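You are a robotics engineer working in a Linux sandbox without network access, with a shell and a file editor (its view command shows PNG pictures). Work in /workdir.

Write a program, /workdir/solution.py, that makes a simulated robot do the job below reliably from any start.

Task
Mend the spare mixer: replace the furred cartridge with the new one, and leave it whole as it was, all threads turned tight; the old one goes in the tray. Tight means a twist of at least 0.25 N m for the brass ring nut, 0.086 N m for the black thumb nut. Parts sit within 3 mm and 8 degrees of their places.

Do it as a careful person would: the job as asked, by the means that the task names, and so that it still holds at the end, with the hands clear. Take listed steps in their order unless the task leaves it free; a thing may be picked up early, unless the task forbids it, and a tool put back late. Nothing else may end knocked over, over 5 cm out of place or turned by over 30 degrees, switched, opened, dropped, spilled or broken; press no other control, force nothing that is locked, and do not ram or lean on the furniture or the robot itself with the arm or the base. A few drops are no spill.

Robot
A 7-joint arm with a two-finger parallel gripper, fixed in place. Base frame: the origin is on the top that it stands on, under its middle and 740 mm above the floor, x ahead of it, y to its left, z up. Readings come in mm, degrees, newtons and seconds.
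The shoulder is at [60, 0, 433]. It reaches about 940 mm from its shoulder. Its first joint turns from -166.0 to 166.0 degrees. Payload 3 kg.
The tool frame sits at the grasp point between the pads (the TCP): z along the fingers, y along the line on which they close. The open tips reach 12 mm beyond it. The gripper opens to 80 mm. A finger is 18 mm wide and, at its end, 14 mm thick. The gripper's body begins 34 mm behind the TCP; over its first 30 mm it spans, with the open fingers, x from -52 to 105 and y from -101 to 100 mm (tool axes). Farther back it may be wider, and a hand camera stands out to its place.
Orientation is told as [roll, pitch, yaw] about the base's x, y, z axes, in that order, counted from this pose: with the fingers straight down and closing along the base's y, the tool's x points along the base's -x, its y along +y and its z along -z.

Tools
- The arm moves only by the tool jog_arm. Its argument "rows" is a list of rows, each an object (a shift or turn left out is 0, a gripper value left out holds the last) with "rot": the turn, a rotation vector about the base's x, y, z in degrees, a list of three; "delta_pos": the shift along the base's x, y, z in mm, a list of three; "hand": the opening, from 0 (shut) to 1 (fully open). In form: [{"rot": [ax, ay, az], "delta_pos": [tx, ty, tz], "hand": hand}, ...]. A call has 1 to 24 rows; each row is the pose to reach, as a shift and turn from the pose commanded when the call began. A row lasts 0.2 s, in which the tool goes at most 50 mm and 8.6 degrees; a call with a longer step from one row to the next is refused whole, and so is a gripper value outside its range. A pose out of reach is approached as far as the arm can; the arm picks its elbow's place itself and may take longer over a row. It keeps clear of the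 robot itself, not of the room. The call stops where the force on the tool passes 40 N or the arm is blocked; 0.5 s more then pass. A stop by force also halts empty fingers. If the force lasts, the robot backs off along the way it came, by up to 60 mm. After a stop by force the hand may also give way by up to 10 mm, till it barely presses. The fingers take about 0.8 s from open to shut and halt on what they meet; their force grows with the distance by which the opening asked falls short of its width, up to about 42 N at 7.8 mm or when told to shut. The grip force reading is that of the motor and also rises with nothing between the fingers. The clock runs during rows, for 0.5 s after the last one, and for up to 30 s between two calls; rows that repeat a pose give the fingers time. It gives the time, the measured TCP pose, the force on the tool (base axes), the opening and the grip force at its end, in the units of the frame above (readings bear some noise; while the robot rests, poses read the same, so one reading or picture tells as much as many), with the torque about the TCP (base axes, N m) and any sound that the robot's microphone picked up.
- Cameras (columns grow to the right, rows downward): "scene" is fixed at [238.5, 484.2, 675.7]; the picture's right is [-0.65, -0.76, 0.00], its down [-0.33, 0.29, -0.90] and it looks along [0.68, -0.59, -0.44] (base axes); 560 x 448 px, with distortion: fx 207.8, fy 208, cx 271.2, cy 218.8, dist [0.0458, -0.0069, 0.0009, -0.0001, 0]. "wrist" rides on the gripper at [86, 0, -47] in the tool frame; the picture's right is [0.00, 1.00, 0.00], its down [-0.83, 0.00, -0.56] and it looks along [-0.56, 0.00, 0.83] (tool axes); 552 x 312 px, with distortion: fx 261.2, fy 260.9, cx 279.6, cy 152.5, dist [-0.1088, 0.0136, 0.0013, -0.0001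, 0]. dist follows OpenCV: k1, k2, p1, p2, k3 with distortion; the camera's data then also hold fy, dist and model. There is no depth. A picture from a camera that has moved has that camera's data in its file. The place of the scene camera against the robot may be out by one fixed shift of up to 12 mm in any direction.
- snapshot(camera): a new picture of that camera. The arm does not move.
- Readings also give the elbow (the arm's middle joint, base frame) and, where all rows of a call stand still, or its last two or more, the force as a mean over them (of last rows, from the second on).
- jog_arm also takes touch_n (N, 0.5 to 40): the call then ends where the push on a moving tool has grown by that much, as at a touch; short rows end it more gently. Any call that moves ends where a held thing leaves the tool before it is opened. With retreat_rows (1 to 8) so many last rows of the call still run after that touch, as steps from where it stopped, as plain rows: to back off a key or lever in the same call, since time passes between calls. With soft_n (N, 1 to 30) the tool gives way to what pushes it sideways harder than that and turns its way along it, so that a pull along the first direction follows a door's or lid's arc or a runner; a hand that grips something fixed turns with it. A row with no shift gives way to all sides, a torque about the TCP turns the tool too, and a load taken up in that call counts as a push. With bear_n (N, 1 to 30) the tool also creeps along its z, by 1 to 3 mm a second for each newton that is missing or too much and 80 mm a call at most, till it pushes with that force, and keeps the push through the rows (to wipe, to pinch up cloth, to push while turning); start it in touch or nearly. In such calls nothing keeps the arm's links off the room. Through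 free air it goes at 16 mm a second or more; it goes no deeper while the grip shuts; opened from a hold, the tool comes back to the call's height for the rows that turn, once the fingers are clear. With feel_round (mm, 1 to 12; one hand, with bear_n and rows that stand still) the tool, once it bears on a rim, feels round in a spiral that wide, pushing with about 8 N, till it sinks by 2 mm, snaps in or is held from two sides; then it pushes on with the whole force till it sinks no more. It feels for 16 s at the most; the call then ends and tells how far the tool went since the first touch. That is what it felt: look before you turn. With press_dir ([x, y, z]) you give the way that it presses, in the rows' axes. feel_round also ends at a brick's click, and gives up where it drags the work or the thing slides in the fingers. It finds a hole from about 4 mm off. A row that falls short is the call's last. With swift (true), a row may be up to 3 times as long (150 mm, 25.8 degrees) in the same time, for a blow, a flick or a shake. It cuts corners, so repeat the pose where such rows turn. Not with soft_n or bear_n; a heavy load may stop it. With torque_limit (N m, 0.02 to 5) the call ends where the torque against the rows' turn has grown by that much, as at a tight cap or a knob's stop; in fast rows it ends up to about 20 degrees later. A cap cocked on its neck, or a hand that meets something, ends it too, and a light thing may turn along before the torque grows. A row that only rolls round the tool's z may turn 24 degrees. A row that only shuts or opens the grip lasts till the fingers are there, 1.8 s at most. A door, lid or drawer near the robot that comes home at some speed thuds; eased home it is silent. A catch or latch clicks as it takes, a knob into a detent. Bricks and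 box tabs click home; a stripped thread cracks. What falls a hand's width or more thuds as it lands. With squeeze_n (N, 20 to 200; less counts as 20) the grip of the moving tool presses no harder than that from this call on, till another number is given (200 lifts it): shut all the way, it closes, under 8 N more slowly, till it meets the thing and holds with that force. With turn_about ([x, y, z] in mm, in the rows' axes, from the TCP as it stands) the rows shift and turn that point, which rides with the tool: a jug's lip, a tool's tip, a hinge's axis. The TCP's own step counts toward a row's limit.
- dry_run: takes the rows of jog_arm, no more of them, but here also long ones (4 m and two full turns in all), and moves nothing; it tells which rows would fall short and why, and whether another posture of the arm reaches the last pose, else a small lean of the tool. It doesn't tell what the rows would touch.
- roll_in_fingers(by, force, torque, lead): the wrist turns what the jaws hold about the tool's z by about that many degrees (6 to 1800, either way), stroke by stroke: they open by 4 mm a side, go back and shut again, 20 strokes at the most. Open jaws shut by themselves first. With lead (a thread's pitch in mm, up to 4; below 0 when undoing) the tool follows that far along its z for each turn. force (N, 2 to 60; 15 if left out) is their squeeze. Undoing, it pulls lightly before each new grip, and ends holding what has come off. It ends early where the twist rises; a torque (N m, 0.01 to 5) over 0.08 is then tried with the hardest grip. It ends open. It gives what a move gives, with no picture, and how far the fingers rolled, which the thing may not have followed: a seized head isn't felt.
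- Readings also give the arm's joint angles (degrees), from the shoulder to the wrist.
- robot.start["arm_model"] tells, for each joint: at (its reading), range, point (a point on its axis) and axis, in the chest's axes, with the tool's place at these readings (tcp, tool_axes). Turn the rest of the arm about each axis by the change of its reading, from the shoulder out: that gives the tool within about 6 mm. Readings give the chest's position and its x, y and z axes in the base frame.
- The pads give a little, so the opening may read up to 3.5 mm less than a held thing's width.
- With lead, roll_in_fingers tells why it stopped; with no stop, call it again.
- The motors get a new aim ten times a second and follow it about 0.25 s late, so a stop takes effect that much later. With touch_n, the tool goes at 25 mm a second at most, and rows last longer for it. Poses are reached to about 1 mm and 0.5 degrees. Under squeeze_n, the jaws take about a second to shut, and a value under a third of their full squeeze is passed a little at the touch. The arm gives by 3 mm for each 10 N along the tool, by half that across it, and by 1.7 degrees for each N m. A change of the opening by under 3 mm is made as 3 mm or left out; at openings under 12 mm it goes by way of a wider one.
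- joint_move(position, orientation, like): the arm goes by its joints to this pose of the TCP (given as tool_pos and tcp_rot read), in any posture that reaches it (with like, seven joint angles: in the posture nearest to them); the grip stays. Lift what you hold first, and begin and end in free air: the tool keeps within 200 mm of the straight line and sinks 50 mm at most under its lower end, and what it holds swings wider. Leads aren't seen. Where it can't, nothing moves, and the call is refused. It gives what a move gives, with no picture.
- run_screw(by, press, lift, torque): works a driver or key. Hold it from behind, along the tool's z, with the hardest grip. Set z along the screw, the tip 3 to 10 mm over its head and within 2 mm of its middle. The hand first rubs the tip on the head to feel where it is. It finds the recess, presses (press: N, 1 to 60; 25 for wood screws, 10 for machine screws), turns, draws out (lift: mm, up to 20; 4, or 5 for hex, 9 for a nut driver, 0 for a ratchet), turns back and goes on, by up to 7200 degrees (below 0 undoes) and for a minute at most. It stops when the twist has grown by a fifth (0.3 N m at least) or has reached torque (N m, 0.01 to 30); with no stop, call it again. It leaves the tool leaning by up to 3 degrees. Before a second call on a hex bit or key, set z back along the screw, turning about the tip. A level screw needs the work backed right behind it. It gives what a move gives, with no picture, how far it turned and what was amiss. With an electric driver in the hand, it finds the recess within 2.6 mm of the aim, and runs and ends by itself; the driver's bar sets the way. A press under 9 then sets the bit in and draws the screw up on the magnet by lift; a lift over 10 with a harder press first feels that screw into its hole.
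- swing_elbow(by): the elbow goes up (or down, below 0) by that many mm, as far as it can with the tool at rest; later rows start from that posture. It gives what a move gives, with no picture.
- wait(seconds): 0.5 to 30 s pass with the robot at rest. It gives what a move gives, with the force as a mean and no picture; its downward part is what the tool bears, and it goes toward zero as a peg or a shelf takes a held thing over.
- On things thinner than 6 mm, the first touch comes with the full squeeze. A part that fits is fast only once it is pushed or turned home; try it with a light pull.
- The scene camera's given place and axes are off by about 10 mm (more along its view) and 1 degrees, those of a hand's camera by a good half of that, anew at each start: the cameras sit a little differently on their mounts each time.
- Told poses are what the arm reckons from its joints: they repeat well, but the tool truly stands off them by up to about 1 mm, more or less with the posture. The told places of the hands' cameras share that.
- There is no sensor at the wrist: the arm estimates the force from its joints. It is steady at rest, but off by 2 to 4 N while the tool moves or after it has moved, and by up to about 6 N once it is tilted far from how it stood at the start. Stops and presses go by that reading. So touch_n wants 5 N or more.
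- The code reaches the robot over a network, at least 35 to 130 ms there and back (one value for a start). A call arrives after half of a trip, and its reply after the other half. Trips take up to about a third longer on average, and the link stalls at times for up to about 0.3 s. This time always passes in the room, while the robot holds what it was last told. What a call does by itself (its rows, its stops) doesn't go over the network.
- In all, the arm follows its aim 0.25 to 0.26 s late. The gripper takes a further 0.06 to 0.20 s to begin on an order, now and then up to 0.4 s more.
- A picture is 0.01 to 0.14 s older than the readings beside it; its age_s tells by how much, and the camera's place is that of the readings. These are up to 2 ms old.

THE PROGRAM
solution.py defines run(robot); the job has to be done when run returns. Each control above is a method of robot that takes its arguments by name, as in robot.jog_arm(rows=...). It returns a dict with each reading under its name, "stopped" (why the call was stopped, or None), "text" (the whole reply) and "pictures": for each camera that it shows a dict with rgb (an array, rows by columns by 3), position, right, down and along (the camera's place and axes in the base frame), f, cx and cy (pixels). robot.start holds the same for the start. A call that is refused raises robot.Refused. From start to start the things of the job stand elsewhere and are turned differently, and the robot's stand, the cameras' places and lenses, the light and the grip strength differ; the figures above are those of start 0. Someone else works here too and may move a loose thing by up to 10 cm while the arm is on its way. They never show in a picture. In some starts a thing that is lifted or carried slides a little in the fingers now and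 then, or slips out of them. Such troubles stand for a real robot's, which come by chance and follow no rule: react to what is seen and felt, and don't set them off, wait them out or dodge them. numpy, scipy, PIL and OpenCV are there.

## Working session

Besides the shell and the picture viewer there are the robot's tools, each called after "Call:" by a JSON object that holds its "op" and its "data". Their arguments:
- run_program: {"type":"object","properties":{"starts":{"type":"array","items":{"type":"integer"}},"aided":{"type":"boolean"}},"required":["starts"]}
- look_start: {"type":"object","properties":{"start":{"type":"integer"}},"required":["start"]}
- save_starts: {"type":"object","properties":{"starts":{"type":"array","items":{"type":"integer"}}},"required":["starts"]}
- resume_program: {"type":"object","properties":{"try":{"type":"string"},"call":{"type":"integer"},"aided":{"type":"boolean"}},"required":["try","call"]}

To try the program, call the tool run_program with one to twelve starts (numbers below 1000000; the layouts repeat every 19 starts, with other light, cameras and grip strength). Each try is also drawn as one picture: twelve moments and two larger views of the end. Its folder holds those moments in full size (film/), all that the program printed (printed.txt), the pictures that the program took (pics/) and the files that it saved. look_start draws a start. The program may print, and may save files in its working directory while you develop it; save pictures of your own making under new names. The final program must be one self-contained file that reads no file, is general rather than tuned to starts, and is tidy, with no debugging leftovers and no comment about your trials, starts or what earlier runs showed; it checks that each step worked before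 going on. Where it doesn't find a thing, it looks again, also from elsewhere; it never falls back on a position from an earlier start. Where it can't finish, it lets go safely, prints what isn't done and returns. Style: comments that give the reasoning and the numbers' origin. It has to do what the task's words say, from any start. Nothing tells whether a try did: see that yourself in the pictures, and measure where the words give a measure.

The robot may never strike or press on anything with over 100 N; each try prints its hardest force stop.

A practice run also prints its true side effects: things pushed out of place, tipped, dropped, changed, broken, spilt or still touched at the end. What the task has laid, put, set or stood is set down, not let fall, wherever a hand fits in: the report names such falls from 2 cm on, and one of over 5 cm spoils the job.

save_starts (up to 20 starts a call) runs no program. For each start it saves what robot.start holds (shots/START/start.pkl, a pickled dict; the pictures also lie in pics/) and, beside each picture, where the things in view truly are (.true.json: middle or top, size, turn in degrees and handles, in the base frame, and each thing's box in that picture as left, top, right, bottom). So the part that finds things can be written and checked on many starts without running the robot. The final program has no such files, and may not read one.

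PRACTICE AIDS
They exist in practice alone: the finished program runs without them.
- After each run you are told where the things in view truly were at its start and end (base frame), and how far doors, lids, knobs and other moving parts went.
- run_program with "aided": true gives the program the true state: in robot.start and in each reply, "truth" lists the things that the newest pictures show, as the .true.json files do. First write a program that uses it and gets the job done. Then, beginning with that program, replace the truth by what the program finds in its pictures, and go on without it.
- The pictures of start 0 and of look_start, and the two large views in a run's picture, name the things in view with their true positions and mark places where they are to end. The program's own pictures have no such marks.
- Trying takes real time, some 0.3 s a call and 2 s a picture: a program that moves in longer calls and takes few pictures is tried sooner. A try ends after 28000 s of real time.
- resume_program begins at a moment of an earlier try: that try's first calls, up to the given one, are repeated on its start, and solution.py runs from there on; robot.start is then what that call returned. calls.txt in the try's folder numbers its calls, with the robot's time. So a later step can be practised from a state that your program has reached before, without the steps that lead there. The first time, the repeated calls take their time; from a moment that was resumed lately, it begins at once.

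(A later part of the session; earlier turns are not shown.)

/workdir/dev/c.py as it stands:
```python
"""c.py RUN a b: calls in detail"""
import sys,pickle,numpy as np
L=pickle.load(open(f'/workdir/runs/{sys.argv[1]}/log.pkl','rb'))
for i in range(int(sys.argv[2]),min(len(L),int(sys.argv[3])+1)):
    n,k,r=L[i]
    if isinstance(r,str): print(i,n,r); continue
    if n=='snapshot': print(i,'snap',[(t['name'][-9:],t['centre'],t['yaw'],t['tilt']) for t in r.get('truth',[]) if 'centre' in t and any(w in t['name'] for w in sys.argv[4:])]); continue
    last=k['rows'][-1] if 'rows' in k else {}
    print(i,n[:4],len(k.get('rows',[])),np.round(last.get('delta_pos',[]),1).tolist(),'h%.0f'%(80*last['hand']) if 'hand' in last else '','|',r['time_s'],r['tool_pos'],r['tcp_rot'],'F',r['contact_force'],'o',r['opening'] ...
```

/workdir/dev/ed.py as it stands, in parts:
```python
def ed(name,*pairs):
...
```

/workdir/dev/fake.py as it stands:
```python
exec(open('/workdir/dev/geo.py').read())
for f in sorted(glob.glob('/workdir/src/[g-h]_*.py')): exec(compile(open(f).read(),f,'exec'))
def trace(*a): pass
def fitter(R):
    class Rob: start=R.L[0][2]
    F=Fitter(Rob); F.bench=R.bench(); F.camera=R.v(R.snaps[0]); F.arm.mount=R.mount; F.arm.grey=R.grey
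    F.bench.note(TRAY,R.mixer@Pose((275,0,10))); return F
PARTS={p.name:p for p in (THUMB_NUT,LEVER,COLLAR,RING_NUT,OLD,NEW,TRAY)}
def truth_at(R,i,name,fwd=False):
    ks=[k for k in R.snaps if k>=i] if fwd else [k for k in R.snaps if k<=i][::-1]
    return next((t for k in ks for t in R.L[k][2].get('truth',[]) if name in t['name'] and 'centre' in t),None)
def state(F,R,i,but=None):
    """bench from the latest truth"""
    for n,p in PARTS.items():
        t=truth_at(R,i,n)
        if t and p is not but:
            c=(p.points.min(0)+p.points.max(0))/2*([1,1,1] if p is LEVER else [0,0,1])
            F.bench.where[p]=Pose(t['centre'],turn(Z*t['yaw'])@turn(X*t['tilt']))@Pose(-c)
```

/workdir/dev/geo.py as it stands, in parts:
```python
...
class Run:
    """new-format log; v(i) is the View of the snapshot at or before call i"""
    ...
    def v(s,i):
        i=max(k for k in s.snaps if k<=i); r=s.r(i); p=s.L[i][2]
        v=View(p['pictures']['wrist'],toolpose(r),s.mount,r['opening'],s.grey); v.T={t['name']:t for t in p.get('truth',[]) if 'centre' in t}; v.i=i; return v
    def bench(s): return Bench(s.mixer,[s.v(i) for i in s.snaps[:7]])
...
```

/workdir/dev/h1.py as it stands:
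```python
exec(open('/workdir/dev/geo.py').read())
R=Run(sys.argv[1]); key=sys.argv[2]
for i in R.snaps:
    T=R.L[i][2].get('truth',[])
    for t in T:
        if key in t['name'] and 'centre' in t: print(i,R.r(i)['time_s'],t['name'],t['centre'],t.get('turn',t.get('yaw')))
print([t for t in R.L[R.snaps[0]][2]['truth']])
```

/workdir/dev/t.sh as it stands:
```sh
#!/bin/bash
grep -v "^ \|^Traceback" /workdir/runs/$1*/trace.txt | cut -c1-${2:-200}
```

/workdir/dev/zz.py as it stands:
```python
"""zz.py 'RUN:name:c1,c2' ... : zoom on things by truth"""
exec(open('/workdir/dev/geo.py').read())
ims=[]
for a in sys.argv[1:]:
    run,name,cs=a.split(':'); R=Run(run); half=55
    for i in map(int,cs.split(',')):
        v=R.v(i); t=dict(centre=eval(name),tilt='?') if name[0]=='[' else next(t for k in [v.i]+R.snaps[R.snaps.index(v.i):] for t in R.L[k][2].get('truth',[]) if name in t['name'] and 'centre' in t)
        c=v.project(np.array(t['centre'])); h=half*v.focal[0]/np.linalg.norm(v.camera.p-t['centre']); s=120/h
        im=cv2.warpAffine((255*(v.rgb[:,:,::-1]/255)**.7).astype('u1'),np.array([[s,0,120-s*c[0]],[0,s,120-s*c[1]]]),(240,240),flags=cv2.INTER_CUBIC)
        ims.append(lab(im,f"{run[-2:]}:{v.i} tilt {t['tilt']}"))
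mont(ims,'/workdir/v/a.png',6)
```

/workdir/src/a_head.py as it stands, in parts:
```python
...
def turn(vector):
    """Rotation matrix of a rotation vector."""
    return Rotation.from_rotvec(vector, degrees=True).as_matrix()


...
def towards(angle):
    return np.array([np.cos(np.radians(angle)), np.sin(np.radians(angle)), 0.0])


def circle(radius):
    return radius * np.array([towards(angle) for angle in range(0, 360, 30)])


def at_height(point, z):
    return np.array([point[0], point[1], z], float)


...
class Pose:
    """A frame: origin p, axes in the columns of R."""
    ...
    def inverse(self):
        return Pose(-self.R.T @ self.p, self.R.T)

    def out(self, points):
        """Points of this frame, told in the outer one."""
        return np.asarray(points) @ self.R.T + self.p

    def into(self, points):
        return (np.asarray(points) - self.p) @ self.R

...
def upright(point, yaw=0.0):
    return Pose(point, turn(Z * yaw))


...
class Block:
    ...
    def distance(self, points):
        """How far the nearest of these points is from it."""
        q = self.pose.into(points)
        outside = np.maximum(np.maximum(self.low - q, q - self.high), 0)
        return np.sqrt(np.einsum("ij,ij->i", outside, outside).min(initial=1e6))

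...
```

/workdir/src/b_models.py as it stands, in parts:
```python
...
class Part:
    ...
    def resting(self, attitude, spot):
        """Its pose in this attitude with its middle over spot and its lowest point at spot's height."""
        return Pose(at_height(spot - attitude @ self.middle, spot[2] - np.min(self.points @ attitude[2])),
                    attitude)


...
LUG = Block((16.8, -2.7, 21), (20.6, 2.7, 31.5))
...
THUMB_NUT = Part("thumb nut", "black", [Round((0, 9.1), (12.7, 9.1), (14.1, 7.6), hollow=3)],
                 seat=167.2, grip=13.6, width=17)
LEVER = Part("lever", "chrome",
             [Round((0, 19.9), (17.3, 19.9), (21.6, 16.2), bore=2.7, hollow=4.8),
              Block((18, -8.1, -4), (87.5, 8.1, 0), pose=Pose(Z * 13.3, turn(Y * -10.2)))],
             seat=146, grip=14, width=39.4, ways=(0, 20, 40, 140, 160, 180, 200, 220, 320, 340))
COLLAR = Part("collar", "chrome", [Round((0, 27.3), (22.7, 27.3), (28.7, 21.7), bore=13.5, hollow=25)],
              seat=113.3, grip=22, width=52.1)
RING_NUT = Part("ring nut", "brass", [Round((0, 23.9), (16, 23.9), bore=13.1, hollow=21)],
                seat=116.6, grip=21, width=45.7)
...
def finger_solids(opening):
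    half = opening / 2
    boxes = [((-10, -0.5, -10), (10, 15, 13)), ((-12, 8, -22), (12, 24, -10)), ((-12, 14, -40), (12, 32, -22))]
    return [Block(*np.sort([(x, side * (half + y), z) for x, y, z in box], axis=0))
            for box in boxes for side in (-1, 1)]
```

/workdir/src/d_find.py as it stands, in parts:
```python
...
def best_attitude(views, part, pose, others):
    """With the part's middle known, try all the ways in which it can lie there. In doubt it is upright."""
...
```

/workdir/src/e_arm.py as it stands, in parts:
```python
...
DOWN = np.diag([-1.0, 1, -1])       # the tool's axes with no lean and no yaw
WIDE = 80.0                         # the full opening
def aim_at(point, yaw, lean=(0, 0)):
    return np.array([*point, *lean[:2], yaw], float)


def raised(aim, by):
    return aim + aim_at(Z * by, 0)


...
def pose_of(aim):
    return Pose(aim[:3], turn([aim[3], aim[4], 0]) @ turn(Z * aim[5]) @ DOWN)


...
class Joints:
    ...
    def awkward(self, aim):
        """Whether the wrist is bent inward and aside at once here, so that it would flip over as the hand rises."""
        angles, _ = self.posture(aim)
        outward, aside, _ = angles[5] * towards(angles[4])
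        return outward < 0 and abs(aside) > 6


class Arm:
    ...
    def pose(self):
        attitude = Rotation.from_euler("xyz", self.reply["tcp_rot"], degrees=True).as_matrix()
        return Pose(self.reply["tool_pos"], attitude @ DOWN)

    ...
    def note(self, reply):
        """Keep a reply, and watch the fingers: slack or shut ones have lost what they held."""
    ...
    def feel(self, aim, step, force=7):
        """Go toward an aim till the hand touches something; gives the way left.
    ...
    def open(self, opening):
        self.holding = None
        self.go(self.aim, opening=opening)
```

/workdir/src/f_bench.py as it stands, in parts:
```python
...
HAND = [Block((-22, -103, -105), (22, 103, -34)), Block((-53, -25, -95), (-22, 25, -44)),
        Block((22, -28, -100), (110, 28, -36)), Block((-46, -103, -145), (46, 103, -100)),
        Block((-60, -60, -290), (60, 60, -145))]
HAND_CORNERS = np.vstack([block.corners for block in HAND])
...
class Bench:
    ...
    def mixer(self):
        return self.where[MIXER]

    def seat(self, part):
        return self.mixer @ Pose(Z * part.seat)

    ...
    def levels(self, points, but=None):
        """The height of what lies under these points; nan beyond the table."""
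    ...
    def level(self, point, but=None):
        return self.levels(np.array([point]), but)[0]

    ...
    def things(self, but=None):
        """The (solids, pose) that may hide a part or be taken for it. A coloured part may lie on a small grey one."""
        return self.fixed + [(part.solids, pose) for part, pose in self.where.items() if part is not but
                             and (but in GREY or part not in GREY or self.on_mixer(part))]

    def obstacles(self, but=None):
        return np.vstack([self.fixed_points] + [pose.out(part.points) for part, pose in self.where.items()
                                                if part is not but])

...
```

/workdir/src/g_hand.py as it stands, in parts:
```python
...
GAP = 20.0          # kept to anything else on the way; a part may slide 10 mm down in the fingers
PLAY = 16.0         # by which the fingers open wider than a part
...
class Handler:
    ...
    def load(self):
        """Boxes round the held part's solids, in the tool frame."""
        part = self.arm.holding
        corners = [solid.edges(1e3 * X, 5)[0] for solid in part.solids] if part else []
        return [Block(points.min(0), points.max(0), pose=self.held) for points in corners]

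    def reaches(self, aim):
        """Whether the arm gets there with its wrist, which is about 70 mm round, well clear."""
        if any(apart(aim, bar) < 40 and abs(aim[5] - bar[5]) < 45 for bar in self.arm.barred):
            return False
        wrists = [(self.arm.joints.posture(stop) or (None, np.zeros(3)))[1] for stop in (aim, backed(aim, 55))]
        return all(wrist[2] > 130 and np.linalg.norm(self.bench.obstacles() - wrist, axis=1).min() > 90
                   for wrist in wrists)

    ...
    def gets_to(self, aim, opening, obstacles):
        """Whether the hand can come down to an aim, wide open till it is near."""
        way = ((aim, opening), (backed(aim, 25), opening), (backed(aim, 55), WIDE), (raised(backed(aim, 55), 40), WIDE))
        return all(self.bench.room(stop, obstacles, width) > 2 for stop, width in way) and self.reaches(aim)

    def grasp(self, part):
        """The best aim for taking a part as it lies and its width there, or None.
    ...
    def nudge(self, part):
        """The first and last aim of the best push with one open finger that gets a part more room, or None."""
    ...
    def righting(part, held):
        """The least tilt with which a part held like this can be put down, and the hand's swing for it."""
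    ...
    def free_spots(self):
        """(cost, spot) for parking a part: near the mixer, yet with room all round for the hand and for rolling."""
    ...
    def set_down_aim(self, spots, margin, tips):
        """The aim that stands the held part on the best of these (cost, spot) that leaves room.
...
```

```bash
cd /workdir && dev/t.sh 023_start94 150 | grep -v "felt\|pull\|confirm \| sight \| ground " | grep "collar\|SETB\|TROU\|!!" | tail -50; python dev/h1.py 023_start94 collar | tail -22
```

```text
362 684s grip collar 52.40 [-0.07 -0.07 0.20 0.04 0.14 -0.10]
363 686s INJECT collar
364 689s SETBACK the collar has slipped out of the fingers
370 696s examine collar [0.71] [126.9 529.5 33.0] 134.12 -162.05
373 703s examine collar [0.58 0.74] [127.6 526.5 36.1] 134.51 -161.52
373 703s pick collar [117.7 523.6 26.0 2.84 -9.6 16.5] 52.10
384 720s grip collar 53.30 [-0.62 -0.09 -0.29 -0.30 -0.09 0.45]
385 722s put collar [349.2 355.4 41.2 31.1 48.9 -32.5] 43.03
389 732s hold collar 0.83 0.20 free 0.93 [-0.32 -0.03 0.05] 1.10 False
390 738s down collar [0.44 0.19 0.16 0.03 0.10 -0.22] 0.10 [361.1 348.1 35.0]
396 746s examine collar [0.91] [305.3 387.3 36.7] 149.38 -54.66
400 755s examine collar [0.80 0.85] [307.4 385.2 38.7] 180.00 0.02
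400 755s pick collar [307.4 385.2 25.9 20.0 0.01 90.0] 52.10
409 774s grip collar 53.60 [0.16 0.13 -0.35 0.10 -0.14 -0.14]
410 775s put collar [228.6 640.2 38.7 -0.15 -56.0 179.8] 42.05
415 786s hold collar 0.66 -0.61 free 0.88 [0.05 0.02 -0.76] 0.24 False
416 792s down collar [-0.09 0.26 -0.66 -0.20 -0.10 -0.01] 2.50 [215.7 640.6 41.9]
421 798s examine collar [0.42] [254.5 643.3 38.7] 180.00 152.49
423 804s examine collar [0.80 0.81] [261.7 641.2 38.7] 180.00 0.07
423 804s pick collar [261.7 641.2 25.9 0.03 -20.0 0.07] 52.10
436 831s grip collar 53.60 [-0.44 -0.26 -0.15 0.08 -0.30 -0.05]
437 833s put collar [335.1 266.2 39.2 -48.5 28.1 59.9] 44.47
442 844s hold collar 0.64 -0.39 free 0.86 [0.21 -0.05 -0.56] 1.16 False
443 850s down collar [0.36 0.15 -0.75 -0.11 -0.19 0.09] 0.60 [341.8 277.4 41.9]
448 857s examine collar [0.79] [314.2 235.2 37.3] 143.60 37.01
450 863s examine collar [0.96 0.77] [316.8 237.2 38.7] 180.00 0.14
450 863s pick collar [316.8 237.2 25.9 19.3 -5.13 75.1] 52.10
452 872s !! jog_arm ft_torque: [0.08, -0.12, -0.13] | out of reach, approached as far as the arm can: row 2 (row 2: joint 6 at its end (1 is at the sh
453 874s !! jog_arm ft_torque: [0.23, -0.03, -0.29] | out of reach, approached as far as the arm can: row 3 (row 3: the arm would meet the robot's bod
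462 887s grip collar 53.10 [-0.28 -0.11 0.25 0.12 0.06 -0.02]
463 889s put collar [138.5 581.5 29.1 -39.0 -40.1 135.8] 43.08
468 901s hold collar 0.61 -1.01 free 0.80 [-0.54 -0.01 -0.06] 1.30 False
469 907s down collar [0.38 -0.19 0.43 -0.17 0.30 -0.21] 2.40 [130.1 589.9 32.0]
475 915s examine collar [0.84] [152.4 551.6 28.7] 180.00 0.18
479 922s examine collar [0.84 0.85] [152.3 551.9 28.7] 180.00 0.00
479 922s pick collar [152.3 551.9 14.9 5.00 -8.66 30.0] 52.10
492 946s grip collar 53.50 [-0.22 0.11 0.12 0.15 -0.03 0.10]
493 948s put collar [350.0 250.4 38.6 -28.4 48.3 30.5] 44.79
498 959s hold collar 0.70 0.39 free 0.83 [0.82 -0.03 -1.09] 0.22 False
499 965s down collar [0.40 0.36 -0.44 -0.07 0.07 -0.24] -0.60 [361.2 257.2 44.0]
504 972s examine collar [0.85] [326.5 236.5 38.7] 180.00 0.01
508 981s examine collar [0.84 0.73] [326.6 236.4 38.7] 180.00 0.02
508 981s pick collar [326.6 236.4 25.9 14.1 14.1 135.0] 52.10
517 998s grip collar 54.00 [-0.23 -0.24 -0.25 -0.09 0.09 0.10]
518 1000s put collar [335.7 250.4 38.6 -12.9 54.5 13.3] 48.67
523 1011s hold collar 0.64 0.38 free 0.86 [0.56 0.04 -1.06] 0.26 False
524 1017s down collar [-0.33 -0.25 -0.31 -0.01 -0.00 0.07] -0.30 [347.8 253.1 41.8]
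529 1023s examine collar [0.83] [302.7 242.7 38.7] 180.00 0.01
534 1035s examine collar [0.83 0.67] [302.8 242.7 38.7] 180.00 0.01
534 1035s TROUBLE the collar won't stand upright
423 803.9 chrome collar [262.0, 641.0, 24.0] 62.0
428 821.7 chrome collar [262.0, 641.0, 24.0] 62.0
430 822.6 chrome collar [262.0, 641.0, 24.0] 62.0
442 844.2 chrome collar [335.0, 265.0, 83.0] 143.0
448 856.9 chrome collar [317.0, 237.0, 24.0] 118.0
450 862.7 chrome collar [317.0, 237.0, 24.0] 118.0
457 881.0 chrome collar [317.0, 237.0, 24.0] 118.0
459 881.9 chrome collar [317.0, 237.0, 24.0] 118.0
468 901.1 chrome collar [140.0, 581.0, 73.0] -149.0
475 914.8 chrome collar [153.0, 552.0, 14.0] 167.0
479 922.1 chrome collar [153.0, 552.0, 14.0] 167.0
484 936.5 chrome collar [153.0, 552.0, 14.0] 167.0
486 937.4 chrome collar [153.0, 552.0, 14.0] 167.0
498 958.9 chrome collar [349.0, 250.0, 83.0] 144.0
504 971.7 chrome collar [327.0, 236.0, 24.0] 169.0
508 981.2 chrome collar [327.0, 236.0, 24.0] 169.0
512 991.4 chrome collar [327.0, 236.0, 24.0] 169.0
514 992.3 chrome collar [327.0, 236.0, 24.0] 169.0
523 1010.8 chrome collar [334.0, 250.0, 83.0] 84.0
529 1023.4 chrome collar [303.0, 242.0, 24.0] 46.0
534 1035.0 chrome collar [303.0, 242.0, 24.0] 46.0
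[{'name': 'new cartridge', 'centre': [413.0, 645.0, 40.0], 'size': [38.0, 35.0, 80.0], 'yaw': 180.0, 'tilt': 0, 'foot_top_z': [0.0, 80.0]}, {'name': 'chrome tap lever', 'centre': [290.0, 503.0, 161.0], 'size': [107.0, 40.0, 30.0], 'yaw': 90.0, 'tilt': 0, 'foot_top_z': [146.0, 176.0]}, {'name': 'chrome collar', 'centre': [290.0, 470.0, 127.0], 'size': [53.0, 53.0, 28.0], 'yaw': 90.0, 'tilt': 0, 'foot_top_z': [113.0, 142.0]}, {'name': 'black thumb nut', 'centre': [290.0, 470.0, 174.0], 'size': [18.0, 18.0, 14.0], 'yaw': 90.0, 'tilt': 0, 'foot_top_z': [167.0, 181.0]}, {'name': 'tray', 'top': [290.0, 745.0, 14.0], 'size': [72.0, 124.0], 'yaw': 90.0}, {'name': 'spare mixer', 'centre': [290.0, 501.0, 67.0], 'size': [173.0, 120.0, 115.0], 'yaw': 90.0, 'tilt': 0, 'foot_top_z': [10.0, 125.0]}, {'name': 'tap parts board', 'centre': [290.0, 500.0, 5.0], 'size': [580.0, 200.0, 10.0], 'yaw': 90.0, 'tilt': 0, 'foot_top_z': [0.0, 10.0]}]
```

```bash
cd /workdir && for s in 92 99 107; do echo == $s; dev/t.sh 023_start$s 190 | grep -v "felt\|pull\|confirm \| ground \| press " | tail -22; done
```

```text
== 92
107 221s sight thumb nut ((0.70 [237.0 319.3 34.6] 0.21) (0.39 [237.0 319.1 50.6] 140.02) (0.39 [233.6 320.5 43.7] 89.82))
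107 221s examine thumb nut [0.65 0.79] [238.8 318.5 48.7] 180.00 -0.00
107 221s hole 0 0.85 0.97
107 221s hole 0 0.67 0.86
107 221s nudge thumb nut [234.7 294.5 51.6 22.4 39.0 -29.9] [199.8 233.8 51.6 22.4 39.0 -29.9]
116 247s sight thumb nut ((0.62 [242.2 321.4 39.3] 34.77) (0.53 [238.6 314.9 49.9] 140.39) (0.25 [212.8 336.6 39.8] 34.86))
116 247s examine thumb nut [0.66] [239.6 318.4 48.7] 180.00 82.24
116 247s hole 0 0.85 0.97
119 255s sight thumb nut ((0.41 [241.7 318.4 49.2] 139.95) (0.36 [235.1 320.2 44.0] 90.15) (0.24 [247.6 323.0 44.2] 90.11))
119 255s examine thumb nut [0.63 0.73] [239.0 318.5 48.7] 180.00 -162.40
119 255s hole 0 0.85 0.96
119 255s hole 0 0.73 0.88
119 255s nudge thumb nut [234.9 294.4 51.6 22.4 39.0 -29.9] [200.0 233.7 51.6 22.4 39.0 -29.9]
129 282s sight thumb nut ((0.68 [239.7 318.3 48.8] 179.69) (0.44 [242.3 320.7 39.6] 34.91) (0.36 [239.8 318.6 50.3] 139.76))
129 282s examine thumb nut [0.68] [239.8 318.4 48.7] 180.00 -0.00
129 282s hole 0 0.85 0.97
132 290s sight thumb nut ((0.78 [238.7 318.2 48.7] 179.89) (0.62 [237.7 318.7 34.8] 0.16) (0.40 [235.3 320.2 44.0] 90.04))
132 290s examine thumb nut [0.68 0.78] [239.2 318.4 48.7] 180.00 -0.00
132 290s hole 0 0.85 0.96
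132 290s hole 0 0.72 0.89
132 290s TROUBLE the hand can't get at the thumb nut
135 295s END cpu 66.17
== 99
134 238s sight collar ((0.50 [167.3 386.7 64.9] 91.64) (0.37 [193.0 408.2 64.6] 178.11) (0.33 [185.1 398.7 69.1] 139.11))
134 238s examine collar [0.49] [166.3 383.8 69.9] 89.83 -178.53
136 244s sight collar ((0.31 [205.2 429.4 70.9] 135.23) (0.31 [229.3 432.5 62.6] 89.95) (0.25 [159.9 355.8 61.3] 89.71))
136 244s examine collar [0.72 0.16] [164.9 387.1 76.9] 86.98 -179.97
140 259s sight collar ((0.36 [295.7 394.5 63.4] 179.55) (0.35 [278.6 417.5 50.1] 34.83) (0.29 [289.3 409.3 70.4] 140.10))
140 259s examine collar [0.48 0.11 0.00] [166.4 386.7 70.0] 90.05 -0.73
143 266s sight collar ((0.41 [163.5 452.7 62.6] 87.25) (0.33 [224.9 451.1 70.7] 139.16) (0.25 [209.1 447.6 50.0] 35.07))
143 266s examine collar [0.51 0.18 0.00 0.05] [167.4 387.1 66.7] 91.65 1.13
146 278s sight collar ((0.46 [171.8 414.2 62.0] 90.38) (0.41 [381.1 467.3 27.2] 90.51) (0.39 [353.7 473.8 37.0] 89.47))
149 287s sight collar ((0.37 [175.0 401.9 59.7] 92.44) (0.32 [218.2 431.9 73.5] 142.18) (0.26 [183.9 411.1 50.5] 34.45))
153 300s sight collar ((0.26 [361.6 359.3 36.2] 140.46) (0.23 [323.4 379.0 38.4] 179.58) (0.21 [357.0 399.1 44.5] 138.42))
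156 310s sight collar ((0.40 [389.5 327.4 27.2] 90.42) (0.23 [405.6 330.5 36.5] 140.40) (0.21 [393.4 337.2 15.2] 35.15))
159 315s sight collar ((0.22 [416.1 565.9 28.8] 179.87) (0.10 [403.5 560.5 0.40] 0.07) (0.10 [409.6 567.3 35.7] 140.03))
162 319s sight collar ((0.33 [266.9 473.3 70.2] 140.29) (0.33 [365.6 615.6 46.1] 140.30) (0.33 [371.4 616.7 36.5] 140.76))
165 324s sight collar ((0.72 [167.0 403.7 61.8] 89.01) (0.42 [380.1 431.4 35.9] 139.77) (0.40 [374.0 427.4 45.9] 139.60))
168 333s sight collar ((0.40 [167.3 398.6 63.6] 91.70) (0.31 [183.7 407.9 49.2] 35.00) (0.22 [220.9 421.9 69.0] 142.05))
172 344s sight collar ((0.28 [288.1 415.9 62.2] 89.77) (0.23 [276.5 426.5 70.9] 140.27) (0.22 [280.9 426.7 50.4] 34.90))
175 350s sight collar ((0.46 [383.2 432.4 27.5] 89.78) (0.42 [397.7 437.5 35.8] 139.90) (0.38 [291.7 337.7 70.6] 140.06))
178 356s sight collar ()
181 362s sight collar ((0.41 [342.8 436.0 37.2] 89.30) (0.38 [353.8 428.1 12.4] 36.12) (0.37 [358.6 438.4 34.2] 138.66))
181 362s TROUBLE the collar is nowhere to be seen
184 367s END cpu 75.57
== 107
240 458s hold new cartridge 0.82 0.22 free 0.88 [0.65 0.08 -1.55] 1.77 False
247 466s hold new cartridge 0.89 0.14 free 0.88 [0.56 0.10 -0.64] 0.09 False
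247 466s lower new cartridge (0 0 0) 121.80 (-3.30 -1.20 0.60) [-0.22 0.46 10.8 -0.10 -0.40 -0.26]
249 468s hold new cartridge 0.79 0.22 free 0.86 [0.60 0.09 -1.45] 1.64 False
256 475s hold new cartridge 0.86 0.19 free 0.86 [0.42 0.12 -0.69] 0.26 False
256 475s lower new cartridge (0.70 0 0) 121.90 (-1.20 -0.60 1.30) [-0.12 0.06 10.9 0.10 -0.00 -0.26]
258 476s hold new cartridge 0.83 0.22 free 0.87 [0.56 0.15 -1.50] 1.80 False
263 483s lower new cartridge (-0.70 0 0) 110.10 (1.00 0.30 0.00) [-0.02 -0.34 -0.90 0.20 -0.20 -0.26]
274 493s hold new cartridge 0.67 0.21 free 0.67 [0.32 0.10 -0.19] 0.71 False
283 503s seated new cartridge 0.64 (1 1) [0.14 0.73 -0.45] 1.00 2.85
283 503s pick ring nut [229.7 590.2 31.0 0.00 0.00 90.1] 45.70
294 517s grip ring nut 46.10 [0.11 -0.05 -0.10 -0.00 0.10 0.10]
296 524s INJECT ring nut
297 525s !! jog_arm ft_torque: [-0.27, -0.14, -0.08] | heard: thud | INJECTED: left the tool
297 525s SETBACK the ring nut has slipped out of the fingers
309 539s seated ring nut 0.52 (0.38 0.18) [-7.80 1.53 -6.53] 53.20 -9.00
312 549s sight ring nut ((0.66 [176.8 461.3 12.3] 34.50) (0.66 [181.2 459.3 20.7] 35.59) (0.64 [182.9 458.3 27.9] 139.61))
312 549s examine ring nut [0.69] [183.1 458.1 29.5] 145.81 -143.52
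315 555s sight ring nut ((0.65 [166.6 475.3 61.2] 137.09) (0.56 [204.9 466.8 25.9] 138.33) (0.51 [192.2 480.6 37.3] 138.15))
315 555s examine ring nut [0.42 0.62] [184.4 457.9 26.7] 129.68 -151.04
315 555s TROUBLE the hand can't get at the ring nut
318 562s END cpu 96.79
```

```bash
cd /workdir && python dev/h1.py 023_start92 thumb | tail -12 | head -11; python dev/c.py 023_start92 119 127; python dev/h1.py 023_start99 collar | tail -8 | head -7;  python dev/h1.py 023_start107 ring | tail -4 | head -3; python dev/zz.py 023_start92:thumb:116,119 023_start99:collar:134,136,140,143,146,165,168,172 023_start107:ring:312,315
```

```text
78 139.8 black thumb nut [239.0, 318.0, 42.0] 148.0
81 146.9 black thumb nut [239.0, 318.0, 42.0] 148.0
89 171.0 black thumb nut [239.0, 318.0, 42.0] 148.0
92 179.6 black thumb nut [239.0, 318.0, 42.0] 148.0
96 191.3 black thumb nut [239.0, 318.0, 42.0] 148.0
104 212.2 black thumb nut [239.0, 318.0, 42.0] 148.0
107 220.6 black thumb nut [239.0, 318.0, 42.0] 148.0
116 246.7 black thumb nut [239.0, 318.0, 42.0] 148.0
119 254.8 black thumb nut [239.0, 318.0, 42.0] 148.0
129 282.1 black thumb nut [239.0, 318.0, 42.0] 148.0
132 290.1 black thumb nut [239.0, 318.0, 42.0] 148.0
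119 snap []
120 jog_ 24 [-14.9, -9.5, 0.0] h80 | 264.9 [276.7, 280.0, 154.3] [-0.4, 0.0, -8.0] F [-0.4, -0.4, 0.1] o 80.0 0.0  
121 jog_ 10 [-7.9, -5.1, 0.0] h80 | 267.4 [269.0, 275.0, 155.1] [0.3, 45.1, -29.1] F [-0.6, -0.6, -1.4] o 80.0 0.1  
122 join 0 []  | 268.8 [268.5, 275.0, 154.7] [0.1, 45.1, -29.7] F [0.2, 0.9, -1.7] o 80.0 0.0  
123 jog_ 2 [0.0, 0.0, -64.1]  | 269.8 [269.1, 275.1, 90.3] [0.1, 45.2, -29.7] F [-1.9, -0.2, -0.2] o 80.0 0.0  
124 jog_ 14 [-33.7, 19.4, -38.9]  | 273.2 [239.2, 292.7, 55.7] [0.2, 45.1, -29.7] F [0.3, -1.4, -1.3] o 80.0 0.0  row 14: the force on the tool changed
125 jog_ 2 [-4.3, 1.7, -4.1]  | 274.4 [237.5, 292.0, 54.3] [0.3, 44.9, -30.0] F [-0.5, -1.3, -2.3] o 80.0 0.0  row 2: the force on the tool changed 
126 jog_ 2 [-2.6, 2.4, -2.7]  | 275.5 [237.9, 292.3, 54.8] [0.0, 44.8, -30.1] F [-0.2, -1.6, -0.2] o 80.0 0.1  row 2: the force on the tool changed 
127 jog_ 4 [33.5, -19.4, 39.0]  | 276.8 [271.3, 273.3, 93.6] [-0.1, 44.8, -30.1] F [-0.7, -0.8, -0.2] o 80.0 0.1  
162 318.7 chrome collar [-28.0, 263.0, 27.0] 52.0
165 324.0 chrome collar [-28.0, 263.0, 27.0] 52.0
168 332.8 chrome collar [-28.0, 263.0, 27.0] 52.0
172 343.7 chrome collar [-28.0, 263.0, 27.0] 52.0
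175 349.5 chrome collar [-28.0, 263.0, 27.0] 52.0
178 356.5 chrome collar [-28.0, 263.0, 27.0] 52.0
181 362.4 chrome collar [-28.0, 263.0, 27.0] 52.0
309 539.0 brass ring nut [181.0, 454.0, 29.0] -20.0
312 548.6 brass ring nut [181.0, 454.0, 29.0] -20.0
315 555.4 brass ring nut [181.0, 454.0, 29.0] -20.0
```

View /workdir/v/a.png

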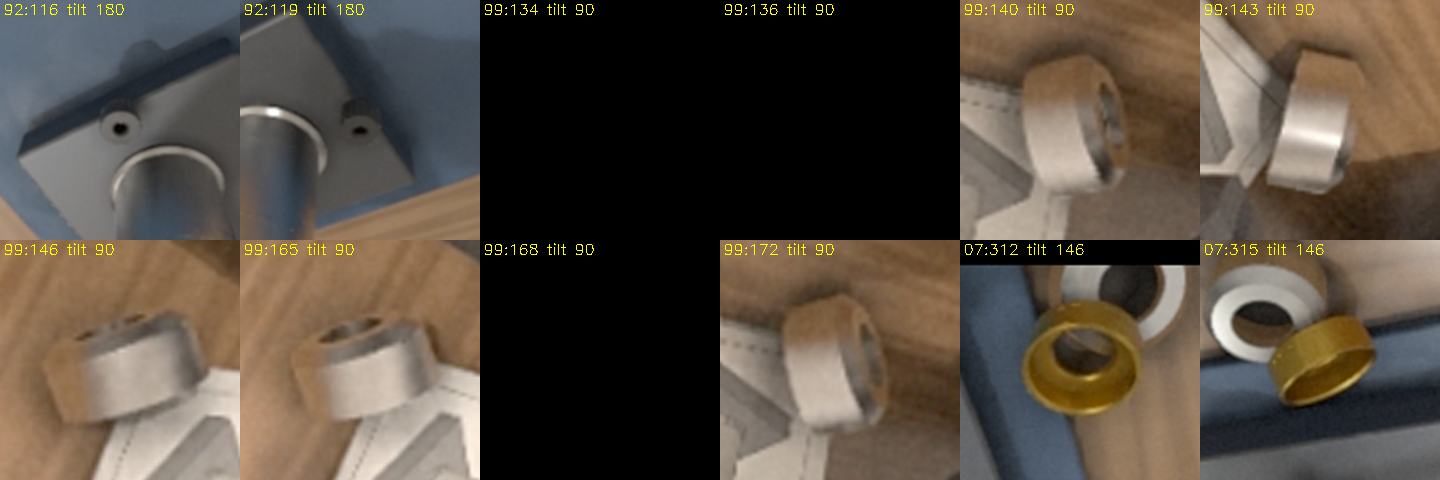

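```bash
cd /workdir && cat > /tmp/e1.py <<'EOF'
import sys; sys.path.insert(0,'/workdir/dev')
from ed import ed
ed('b', '''    yield pose.out(Z * part.grip if pose.tilt < 45 or LUG in part.solids else part.middle), yaws, part.width
''','''    if pose.tilt < 45 or LUG in part.solids:
        yield pose.out(Z * part.grip), yaws, part.width
    else:       # upside down it is taken high, where the hand can swing farthest to turn it over
        yield pose.out(-5 * Z if pose.tilt > 160 and part in (COLLAR, RING_NUT) else part.middle), yaws, part.width
''')
ed('f','''    def blocks(self, part, shift):''','''    def hazards(self):
        """The obstacles, and the room over the mixer's neck, where a lost part may have stuck."""
        return np.vstack([self.obstacles(), *(self.mixer.out(circle(27) + z * Z) for z in range(125, 206, 10))])

    def blocks(self, part, shift):''')
ed('g','obstacles, others = bench.obstacles(), bench.things(part)\n        options = []','obstacles, others = bench.hazards(), bench.things(part)\n        options = []',
'obstacles = self.bench.obstacles(arm.holding)\n','obstacles = self.bench.obstacles(arm.holding) if load else self.bench.hazards()\n',
'range(-40, 51, 5 if len(yaws) < 5 else 10)','range(-45, 64, 3)',
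('        points, options = held.out(part.points), []','    def close_on'),'''        swings = np.arange(-72, 73, 2)
        ups = (turn(np.outer(swings, Y)) @ DOWN)[:, 2].T
        tilts = np.degrees(np.arccos(np.clip(held.R[:, 2] @ ups, -1, 1)))
        clear = (HAND_CORNERS @ ups).min(0) > (held.out(part.points) @ ups).min(0) + 4
        return min(zip(tilts[clear], swings[clear]), key=lambda option: option[0] + abs(option[1]) / 5)

''',
'''                self.arm.feel(push[1], step=4)
''','''                self.arm.feel(push[1], step=4)
            else:
                self.arm.barred.append(push[0])
''')
ed('h','(25, 50, 75)','(10, 25, 50, 75)')
EOF
cat dev/ed.py; python /tmp/e1.py; sed -n '/def righting/,/def close_on/p' src/g_hand.py; cat dev/l5.py dev/k8.py
```

```text
def ed(name,*pairs):
    import glob
    p=glob.glob(f'/workdir/src/{name}_*.py')[0]; s=open(p).read()
    for a,b in zip(pairs[::2],pairs[1::2]):
        if isinstance(a,tuple):
            i=s.index(a[0]); j=s.index(a[1],i+1) if a[1] else len(s); s=s[:i]+b+s[j:]
        else:
            assert s.count(a)==1,(s.count(a),a); s=s.replace(a,b)
    open(p,'w').write(s)
    def righting(part, held):
        """The least tilt with which a part held like this can be put down, and the hand's swing for it."""
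        swings = np.arange(-72, 73, 2)
        ups = (turn(np.outer(swings, Y)) @ DOWN)[:, 2].T
        tilts = np.degrees(np.arccos(np.clip(held.R[:, 2] @ ups, -1, 1)))
        clear = (HAND_CORNERS @ ups).min(0) > (held.out(part.points) @ ups).min(0) + 4
        return min(zip(tilts[clear], swings[clear]), key=lambda option: option[0] + abs(option[1]) / 5)

    def close_on(self, part, aim, width):
exec(open('/workdir/dev/fake.py').read())
CASES=[('022_start92',THUMB_NUT,78,upright([238.2,290.9,10])),('022_start94',LEVER,122,upright([206.7,470.4,10],90)),('022_start96',THUMB_NUT,100,upright([239.3,472.5,34.6])),
 ('022_start102',THUMB_NUT,464,Pose([-82.3,437.2,14.1],turn(X*180))),('022_start103',THUMB_NUT,80,upright([340.9,351.2,10]))]
if __name__=='__main__':
  for name,part,i,pose in CASES:
    R=Run(name); F=fitter(R); state(F,R,i,part); B=F.bench; B.note(part,pose); ob=B.obstacles(part)
    print(name,B.mixer.into(pose.p).round(),'reach',apart(pose.p,SHOULDER))
    for point,yaws,width in grips(part,pose):
        O=sorted(F.grasp_options(part,point,yaws,width),key=first); print('  grip',width,len(O))
        for c,aim in O[:6]:
            way=((backed(aim,25),width+PLAY),(backed(aim,55),WIDE),(raised(backed(aim,55),40),WIDE))
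            print('     ',round(c),aim.round(),[round(B.room(s,ob,o)) for s,o in way],F.reaches(aim),F.arm.joints.posture(aim) is not None)
    try: print('  ->',F.grasp(part),F.nudge(part))
    except Trouble as e: print('  ->',e)
"""graspability of rest poses: roll from a random spot till blocked or for a random way"""
exec(open('/workdir/dev/fake.py').read())
from multiprocessing import Pool
import time
def one(a):
    run,n=a; R=Run(run); part=PARTS[n]; F=fitter(R); B=F.bench; rng=np.random.default_rng(1)
    order=[OLD,RING_NUT,COLLAR,LEVER,THUMB_NUT]
    for q in order[order.index(OLD if part is NEW else part):]: del B.where[q]
    res=[]; T=0
    def hit(pose): return any(s.holds(pl.into(pose.out(part.points)+.3*Z)).any() for S,pl in B.things(part)+[([BOARD],B.board)] for s in S)
    def at(A,p): return part.resting(A,at_height(p,np.nan_to_num(B.level(p))))
    while len(res)<30:
        p=R.mixer.out(rng.uniform([-110,-110,0],[160,110,0])); tilt=rng.choice([0,90] if part is NEW else [0,0,180] if part is LEVER else [0,0,180,90])
        A=turn(Z*rng.uniform(0,360))@turn(X*tilt); w=towards(rng.uniform(0,360))
        if hit(at(A,p)): continue
        z=B.level(p)
        for _ in range(int(rng.exponential(50))):
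            z2=min(z,np.nanmax(B.levels(p+2*w+circle(part.radius)),initial=0))
            if hit(part.resting(A,at_height(p+2*w,z2))): break
            p=p+2*w; z=z2
        if hit(at(A,p)) or B.inland(p)<20: continue
        B.note(part,at(A,p)); r=9; p0=p; t0=time.time()
        for k in range(4):
            if F.grasp(part): r=k; break
            push=F.nudge(part)
            if not push: break
            w=(push[1]-push[0])[:3]/NUDGE; p=p+w*(NUDGE-6)
            for _ in range(30):
                if hit(at(A,p)): p=p+2*w
            B.note(part,at(A,p))
        T=max(T,time.time()-t0)
        res.append((r,*R.mixer.into(p0)[:2].astype(int).tolist(),int(tilt)))
    return f'{run[-2:]} {n}: {np.bincount([r[0] for r in res],minlength=4)[:4]} {T:.0f}s none {[r[1:] for r in res if r[0]==9]}'
for s in Pool(2).map(one,[(r,n) for r in sys.argv[1:] for n in ('thumb nut','lever','collar','ring nut','new cartridge')],1): print(s)
```

```bash
cd /workdir && cat > /tmp/e1.py <<'EOF'
import sys; sys.path.insert(0,'/workdir/dev')
from ed import ed
ed('f',('    def room(self',''),'''    @staticmethod
    def gap(aim, obstacles, opening, load=()):
        """The least gap between the obstacles and the hand with its fingers and the blocks of its load."""
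        tool = pose_of(aim)
        near = tool.into(obstacles[np.sum((obstacles - tool.out(-100 * Z)) ** 2, 1) < 230 ** 2])
        return min(block.distance(near) for block in (*HAND, *finger_solids(opening), *load))

    def room(self, aim, obstacles, opening, load=()):
        """That gap, or the one between the hand's body and the ground if it is less."""
        corners = pose_of(aim).out(HAND_CORNERS)
        return min(*corners[:, 2] - np.nan_to_num(self.levels(corners)), self.gap(aim, obstacles, opening, load))
''')
ed('g','room = min(bench.room(option, obstacles, width + PLAY),','room = min(bench.gap(option, obstacles, width + PLAY),',
'''all(bench.room(raised(option, by), obstacles, width, load) > 6 for by in range(30, 160, 25))''','''bench.room(option, obstacles, width) > 3
                    and all(bench.gap(raised(option, by), obstacles, width, load) > 6 for by in range(30, 160, 25))''')
EOF
python /tmp/e1.py; cat > dev/m1.py <<'EOF'
exec(open('/workdir/dev/fake.py').read())
import time
R=Run('023_start104'); F=fitter(R); B=F.bench
for part in (RING_NUT,COLLAR,THUMB_NUT,LEVER):
  for spot in ([278,323,0],[6,499,0],[117,602,10]):
    B.note(part,part.resting(turn(X*180),np.array(spot,float))); t=time.time()
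    for k in range(3):
        aim,w=F.grasp(part); F.held=pose_of(aim).inverse()@B.where[part]; F.arm.holding=part; F.arm.width=w
        d=F.set_down_aim(F.free_spots(),8,(0,)); pose=pose_of(d)@F.held
        print(part.name,k,aim.round(),d.round(),'tilt',round(pose.tilt),round(time.time()-t,1)); F.arm.holding=None
        if pose.tilt<45 or part is LEVER: break
        h=np.cross(pose.R[:,2],Z); A=turn(h/np.linalg.norm(h)*(pose.tilt-90))@pose.R; m=pose.out(part.middle)
        B.note(part,part.resting(A,at_height(m,B.level(m))))
  B.note(part,B.seat(part))
R=Run('023_start92'); F=fitter(R); state(F,R,107,THUMB_NUT); F.bench.note(THUMB_NUT,Pose([239,318.4,48.7],turn(X*180))); print(F.grasp(THUMB_NUT))
R=Run('023_start107'); F=fitter(R); state(F,R,315,RING_NUT); B=F.bench
V=[R.v(312),R.v(315)]
for pose in [best_attitude(V,RING_NUT,upright([181,454,21]),B.things(RING_NUT))]:
    B.note(RING_NUT,pose); print(pose.out(RING_NUT.middle),pose.tilt,B.mixer.into(pose.p),B.mixer.into(B.where[COLLAR].p),F.grasp(RING_NUT),F.nudge(RING_NUT),[b for b in range(0,360,15) if not B.blocks(RING_NUT,70*towards(b))])
EOF
python dev/m1.py
```

```text
ring nut 0 [278. 323.  21.  15.  15. 135.] [213. 586.  37.  17.  55. -17.] tilt 101 1.8
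ring nut 1 [200. 590.  34.   6.  20. -17.] [200. 590.  34.  10.  55. -10.] tilt 55 3.3
ring nut 2 [200. 590.  34.   3.  18. -10.] [200. 590.  34.  13.  55. -13.] tilt 52 5.1
ring nut 0 [  6. 499.  21. -15. -15. 315.] [213. 578.  37. -13.  57.  13.] tilt 101 1.4
ring nut 1 [200. 575.  34.  -6.  26.  13.] [200. 590.  35.   6.  56.  -6.] tilt 61 2.0
ring nut 2 [200. 590.  34.   2.  18.  -6.] [275. 530.  24. -16.  54.  17.] tilt 52 3.1
ring nut 0 [117. 602.  31. -18.   0. 270.] [213. 590.  38.   0.  58.  -0.] tilt 104 0.8
ring nut 1 [200. 590.  34.   0.  15.  -0.] [200. 590.  34.   0.  54.  -0.] tilt 51 1.4
ring nut 2 [200. 590.  34.   0.  15.  -0.] [200. 590.  34.   0.  54.  -0.] tilt 51 2.0
collar 0 [278. 323.  34.  27.  -0.  90.] [220. 590.  39.   0.  60.  -0.] tilt 93 1.4
collar 1 [200. 590.  37.   0.  15.  -0.] [200. 590.  39.   0.  60.  -0.] tilt 45 2.8
collar 2 [200. 590.  37.   0.  15.  -0.] [200. 590.  39.   0.  60.  -0.] tilt 45 4.2
collar 0 [  6. 499.  34. -27.   0. 270.] [220. 590.  39.   0.  60.  -0.] tilt 93 1.0
collar 1 [200. 590.  37.   0.  15.  -0.] [200. 590.  39.   0.  60.  -0.] tilt 45 1.6
collar 2 [200. 590.  37.   0.  15.  -0.] [200. 590.  39.   0.  60.  -0.] tilt 45 2.3
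collar 0 [117. 602.  44. -24.   0. 270.] [220. 590.  40.   0.  60.  -0.] tilt 96 0.9
collar 1 [200. 590.  37.   0.  15.  -0.] [200. 590.  39.   0.  60.  -0.] tilt 45 1.6
collar 2 [200. 590.  37.   0.  15.  -0.] [200. 590.  39.   0.  60.  -0.] tilt 45 2.3
thumb nut 0 [278. 323.  16.  18.  -0.  90.] [ 88. 590.  24.  -0. -48. 180.] tilt 114 1.0
thumb nut 1 [ 95. 590.  26.  -0. -24. 180.] [ 92. 590.  27.  -0. -50. 180.] tilt 64 1.7
thumb nut 2 [ 95. 590.  26.  -0. -24. 180.] [ 92. 590.  27.  -0. -50. 180.] tilt 64 2.5
thumb nut 0 [  6. 499.  16. -13. -13. 315.] [223. 577.  24. -11.  47.  13.] tilt 114 1.1
thumb nut 1 [215. 575.  26.  -7.  29.  13.] [203. 590.  28.   3.  50.  -4.] tilt 70 1.4
thumb nut 2 [200. 590.  26.   1.  21.  -4.] [219. 589.  27.   9.  49. -10.] tilt 61 1.8
thumb nut 0 [117. 602.  26. -18.   0. 270.] [208. 590.  24.   0.  48.  -0.] tilt 114 0.8
thumb nut 1 [200. 590.  26.   0.  18.  -0.] [204. 590.  27.   0.  50.  -0.] tilt 58 1.0
thumb nut 2 [200. 590.  26.   0.  18.  -0.] [204. 590.  27.   0.  50.  -0.] tilt 58 1.2
lever 0 [278. 323.  18.  12. -34. 200.] [-31. 341.  82. -60.   6. 264.] tilt 84 0.5
lever 0 [  6. 499.  18.  13. -37. 200.] [-30. 341.  81. -58.   5. 265.] tilt 83 0.5
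lever 0 [117. 602.  28.  -0. -36. 180.] [-25. 341.  85. -60.   0. 270.] tilt 84 0.4
(array([239.        , 318.4       ,  51.0982712 ,  31.17691454,
        18.        , 120.        ]), 17)
[180.51758637 454.53757436  29.90128562] 142.28993760374448 [ 37.52550518 105.2064794   36.2302146 ] [ 15.35426809 134.85680639  -0.35      ] (array([180.51758637, 454.53757436,  29.90128562,  28.38337779,
       -42.37197028, 213.81663245]), 45.7) (array([192.52305699, 465.04380399,  24.95599207,  -0.        ,
         0.        ,  15.17344319]), array([174.20112666, 532.60345814,  24.95599207,   0.        ,
         0.        ,  15.17344319])) [75, 90, 105, 120]
```

```bash
cd /workdir && cat > /tmp/e1.py <<'EOF'
import sys; sys.path.insert(0,'/workdir/dev')
from ed import ed
ed('g','''            tool, room = pose_of(aim), bench.room(aim, obstacles, width + PLAY)
            if room > 2 and ledge < 11 and all(block.distance(tool.into(own)) > 0 for block in (*fingers, HAND[0])):
''','''            if ledge > 11 or bench.under_hand(aim) < 2.5:
                continue
            tool, gap = pose_of(aim), bench.gap(aim, obstacles, width + PLAY)
            if gap > 2 and all(block.distance(tool.into(own)) > 0 for block in (*fingers, HAND[0])):
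''','2 * min(room, 12)','2 * min(gap, 12)',
'_, swing = self.righting(part, self.held)','tilt, swing = self.righting(part, self.held)',
('            room = min(bench.gap(option','        if aim is None'),'''            gap = min(bench.gap(option, obstacles, width + PLAY),
                      *(block.distance(near) * 8 / margin for block in load))
            cost += 2 * max(0, GAP - gap)
            if cost < best and tilt > 45:       # it will be taken again with the hand leaning the other way
                cost += 40 * (not self.gets_to(aim_at(option[:3], option[5], -0.3 * option[3:5]), WIDE, obstacles))
            if (cost < best and gap > 6 and bench.under_hand(option) > 3 and bench.under_fingers(option, WIDE) > -2
                    and self.reaches(option) and not self.arm.joints.awkward(option)
                    and all(bench.gap(raised(option, by), obstacles, width, load) > 6 for by in range(30, 160, 25))):
                best, aim = cost, option
''')
ed('f',('    def room(self',''),'''    def room(self, aim, *others):
        """That gap, or the one under the hand's body if it is less."""
        return min(self.under_hand(aim), self.gap(aim, *others))
''',
('    def under_fingers','    def things'),'''    def over_ground(self, points):
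        return np.min(points[:, 2] - np.nan_to_num(self.levels(points)))

    def under_hand(self, aim):
        return self.over_ground(pose_of(aim).out(HAND_CORNERS))

    def under_fingers(self, aim, opening):
        tips = [(x, side * (opening / 2 + y), 12) for x in (-9, 9) for y in (0, 17) for side in (-1, 1)]
        return self.over_ground(pose_of(aim).out(tips))

''')
EOF
python /tmp/e1.py; python dev/m1.py | cut -c1-150
```

```text
ring nut 0 [278. 323.  21.  19.  19. 135.] [300. 388.  26. -37.  42.  42.] tilt 97 9.2
ring nut 1 [290. 380.  24.   2.  -2.  42.] [200. 590.  30.   3.  52.  -3.] tilt 35 10.8
ring nut 0 [  6. 499.  21. -19. -19. 315.] [300. 388.  26. -39.  43.  42.] tilt 95 4.5
ring nut 1 [290. 380.  24.   2.  -2.  42.] [200. 590.  30.   3.  52.  -3.] tilt 35 5.1
ring nut 0 [117. 602.  31. -18.   0. 270.] [288. 575.  28.   0.  58.  -0.] tilt 104 1.8
ring nut 1 [275. 575.  24.  -0. -15.  -0.] [200. 590.  27.   0.  50.  -0.] tilt 25 2.6
collar 0 [278. 323.  34.  33.  -0.  90.] [300. 411.  27. -50.  29.  60.] tilt 89 5.6
collar 1 [290. 395.  27.  13.  -8.  60.] [200. 590.  33.   0.  54.  -0.] tilt 21 7.2
collar 0 [  6. 499.  34. -33.   0. 270.] [310. 560.  27.   0.  58.  -0.] tilt 89 1.9
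collar 1 [290. 560.  27.  -0.  -9.  -0.] [200. 590.  35.   0.  56.  -0.] tilt 25 2.7
collar 0 [117. 602.  44. -24.   0. 270.] [300. 411.  30. -52.  30.  60.] tilt 96 2.4
collar 1 [290. 395.  27.  13.  -8.  60.] [200. 590.  33.   0.  54.  -0.] tilt 21 3.1
thumb nut 0 [278. 323.  16.  24.  -0.  90.] [269. 575.  13.   0.  46.  -0.] tilt 110 4.0
thumb nut 1 [260. 575.  15.  -0. -15.  -0.] [ 90. 590.  24.  -0. -46. 180.] tilt 29 4.6
thumb nut 0 [  6. 499.  16. -17. -17. 315.] [269. 607.  14. -10.  45.  12.] tilt 110 2.8
thumb nut 1 [260. 605.  16.   4. -18.  12.] [221. 588.  23.  14.  44. -17.] tilt 26 3.1
thumb nut 0 [117. 602.  26. -18.   0. 270.] [268. 575.  14.   0.  48.  -0.] tilt 114 1.8
thumb nut 1 [260. 575.  15.  -0. -15.  -0.] [206. 590.  24.   0.  46.  -0.] tilt 29 1.9
lever 0 [278. 323.  18.  12. -34. 200.] [-57. 396.  82. -49.  35. 234.] tilt 84 0.8
lever 0 [  6. 499.  18.  13. -37. 200.] [-56. 396.  81. -48.  33. 235.] tilt 83 0.8
lever 0 [117. 602.  28.  -0. -36. 180.] [-52. 378.  85. -52.  30. 240.] tilt 84 0.6
(array([239.        , 318.4       ,  51.0982712 ,  31.17691454,
        18.        , 120.        ]), 17)
[180.51758637 454.53757436  29.90128562] 142.28993760374448 [ 37.52550518 105.2064794   36.2302146 ] [ 15.35426809 134.85680639  -0.35      ] (array([
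       -42.37197028, 213.81663245]), 45.7) (array([192.52305699, 465.04380399,  24.95599207,  -0.        ,
         0.        ,  15.17344319]), array([174.20112666, 532.60345814,  24.95599207,   0.        ,
         0.        ,  15.17344319])) [75, 90, 105, 120]
```

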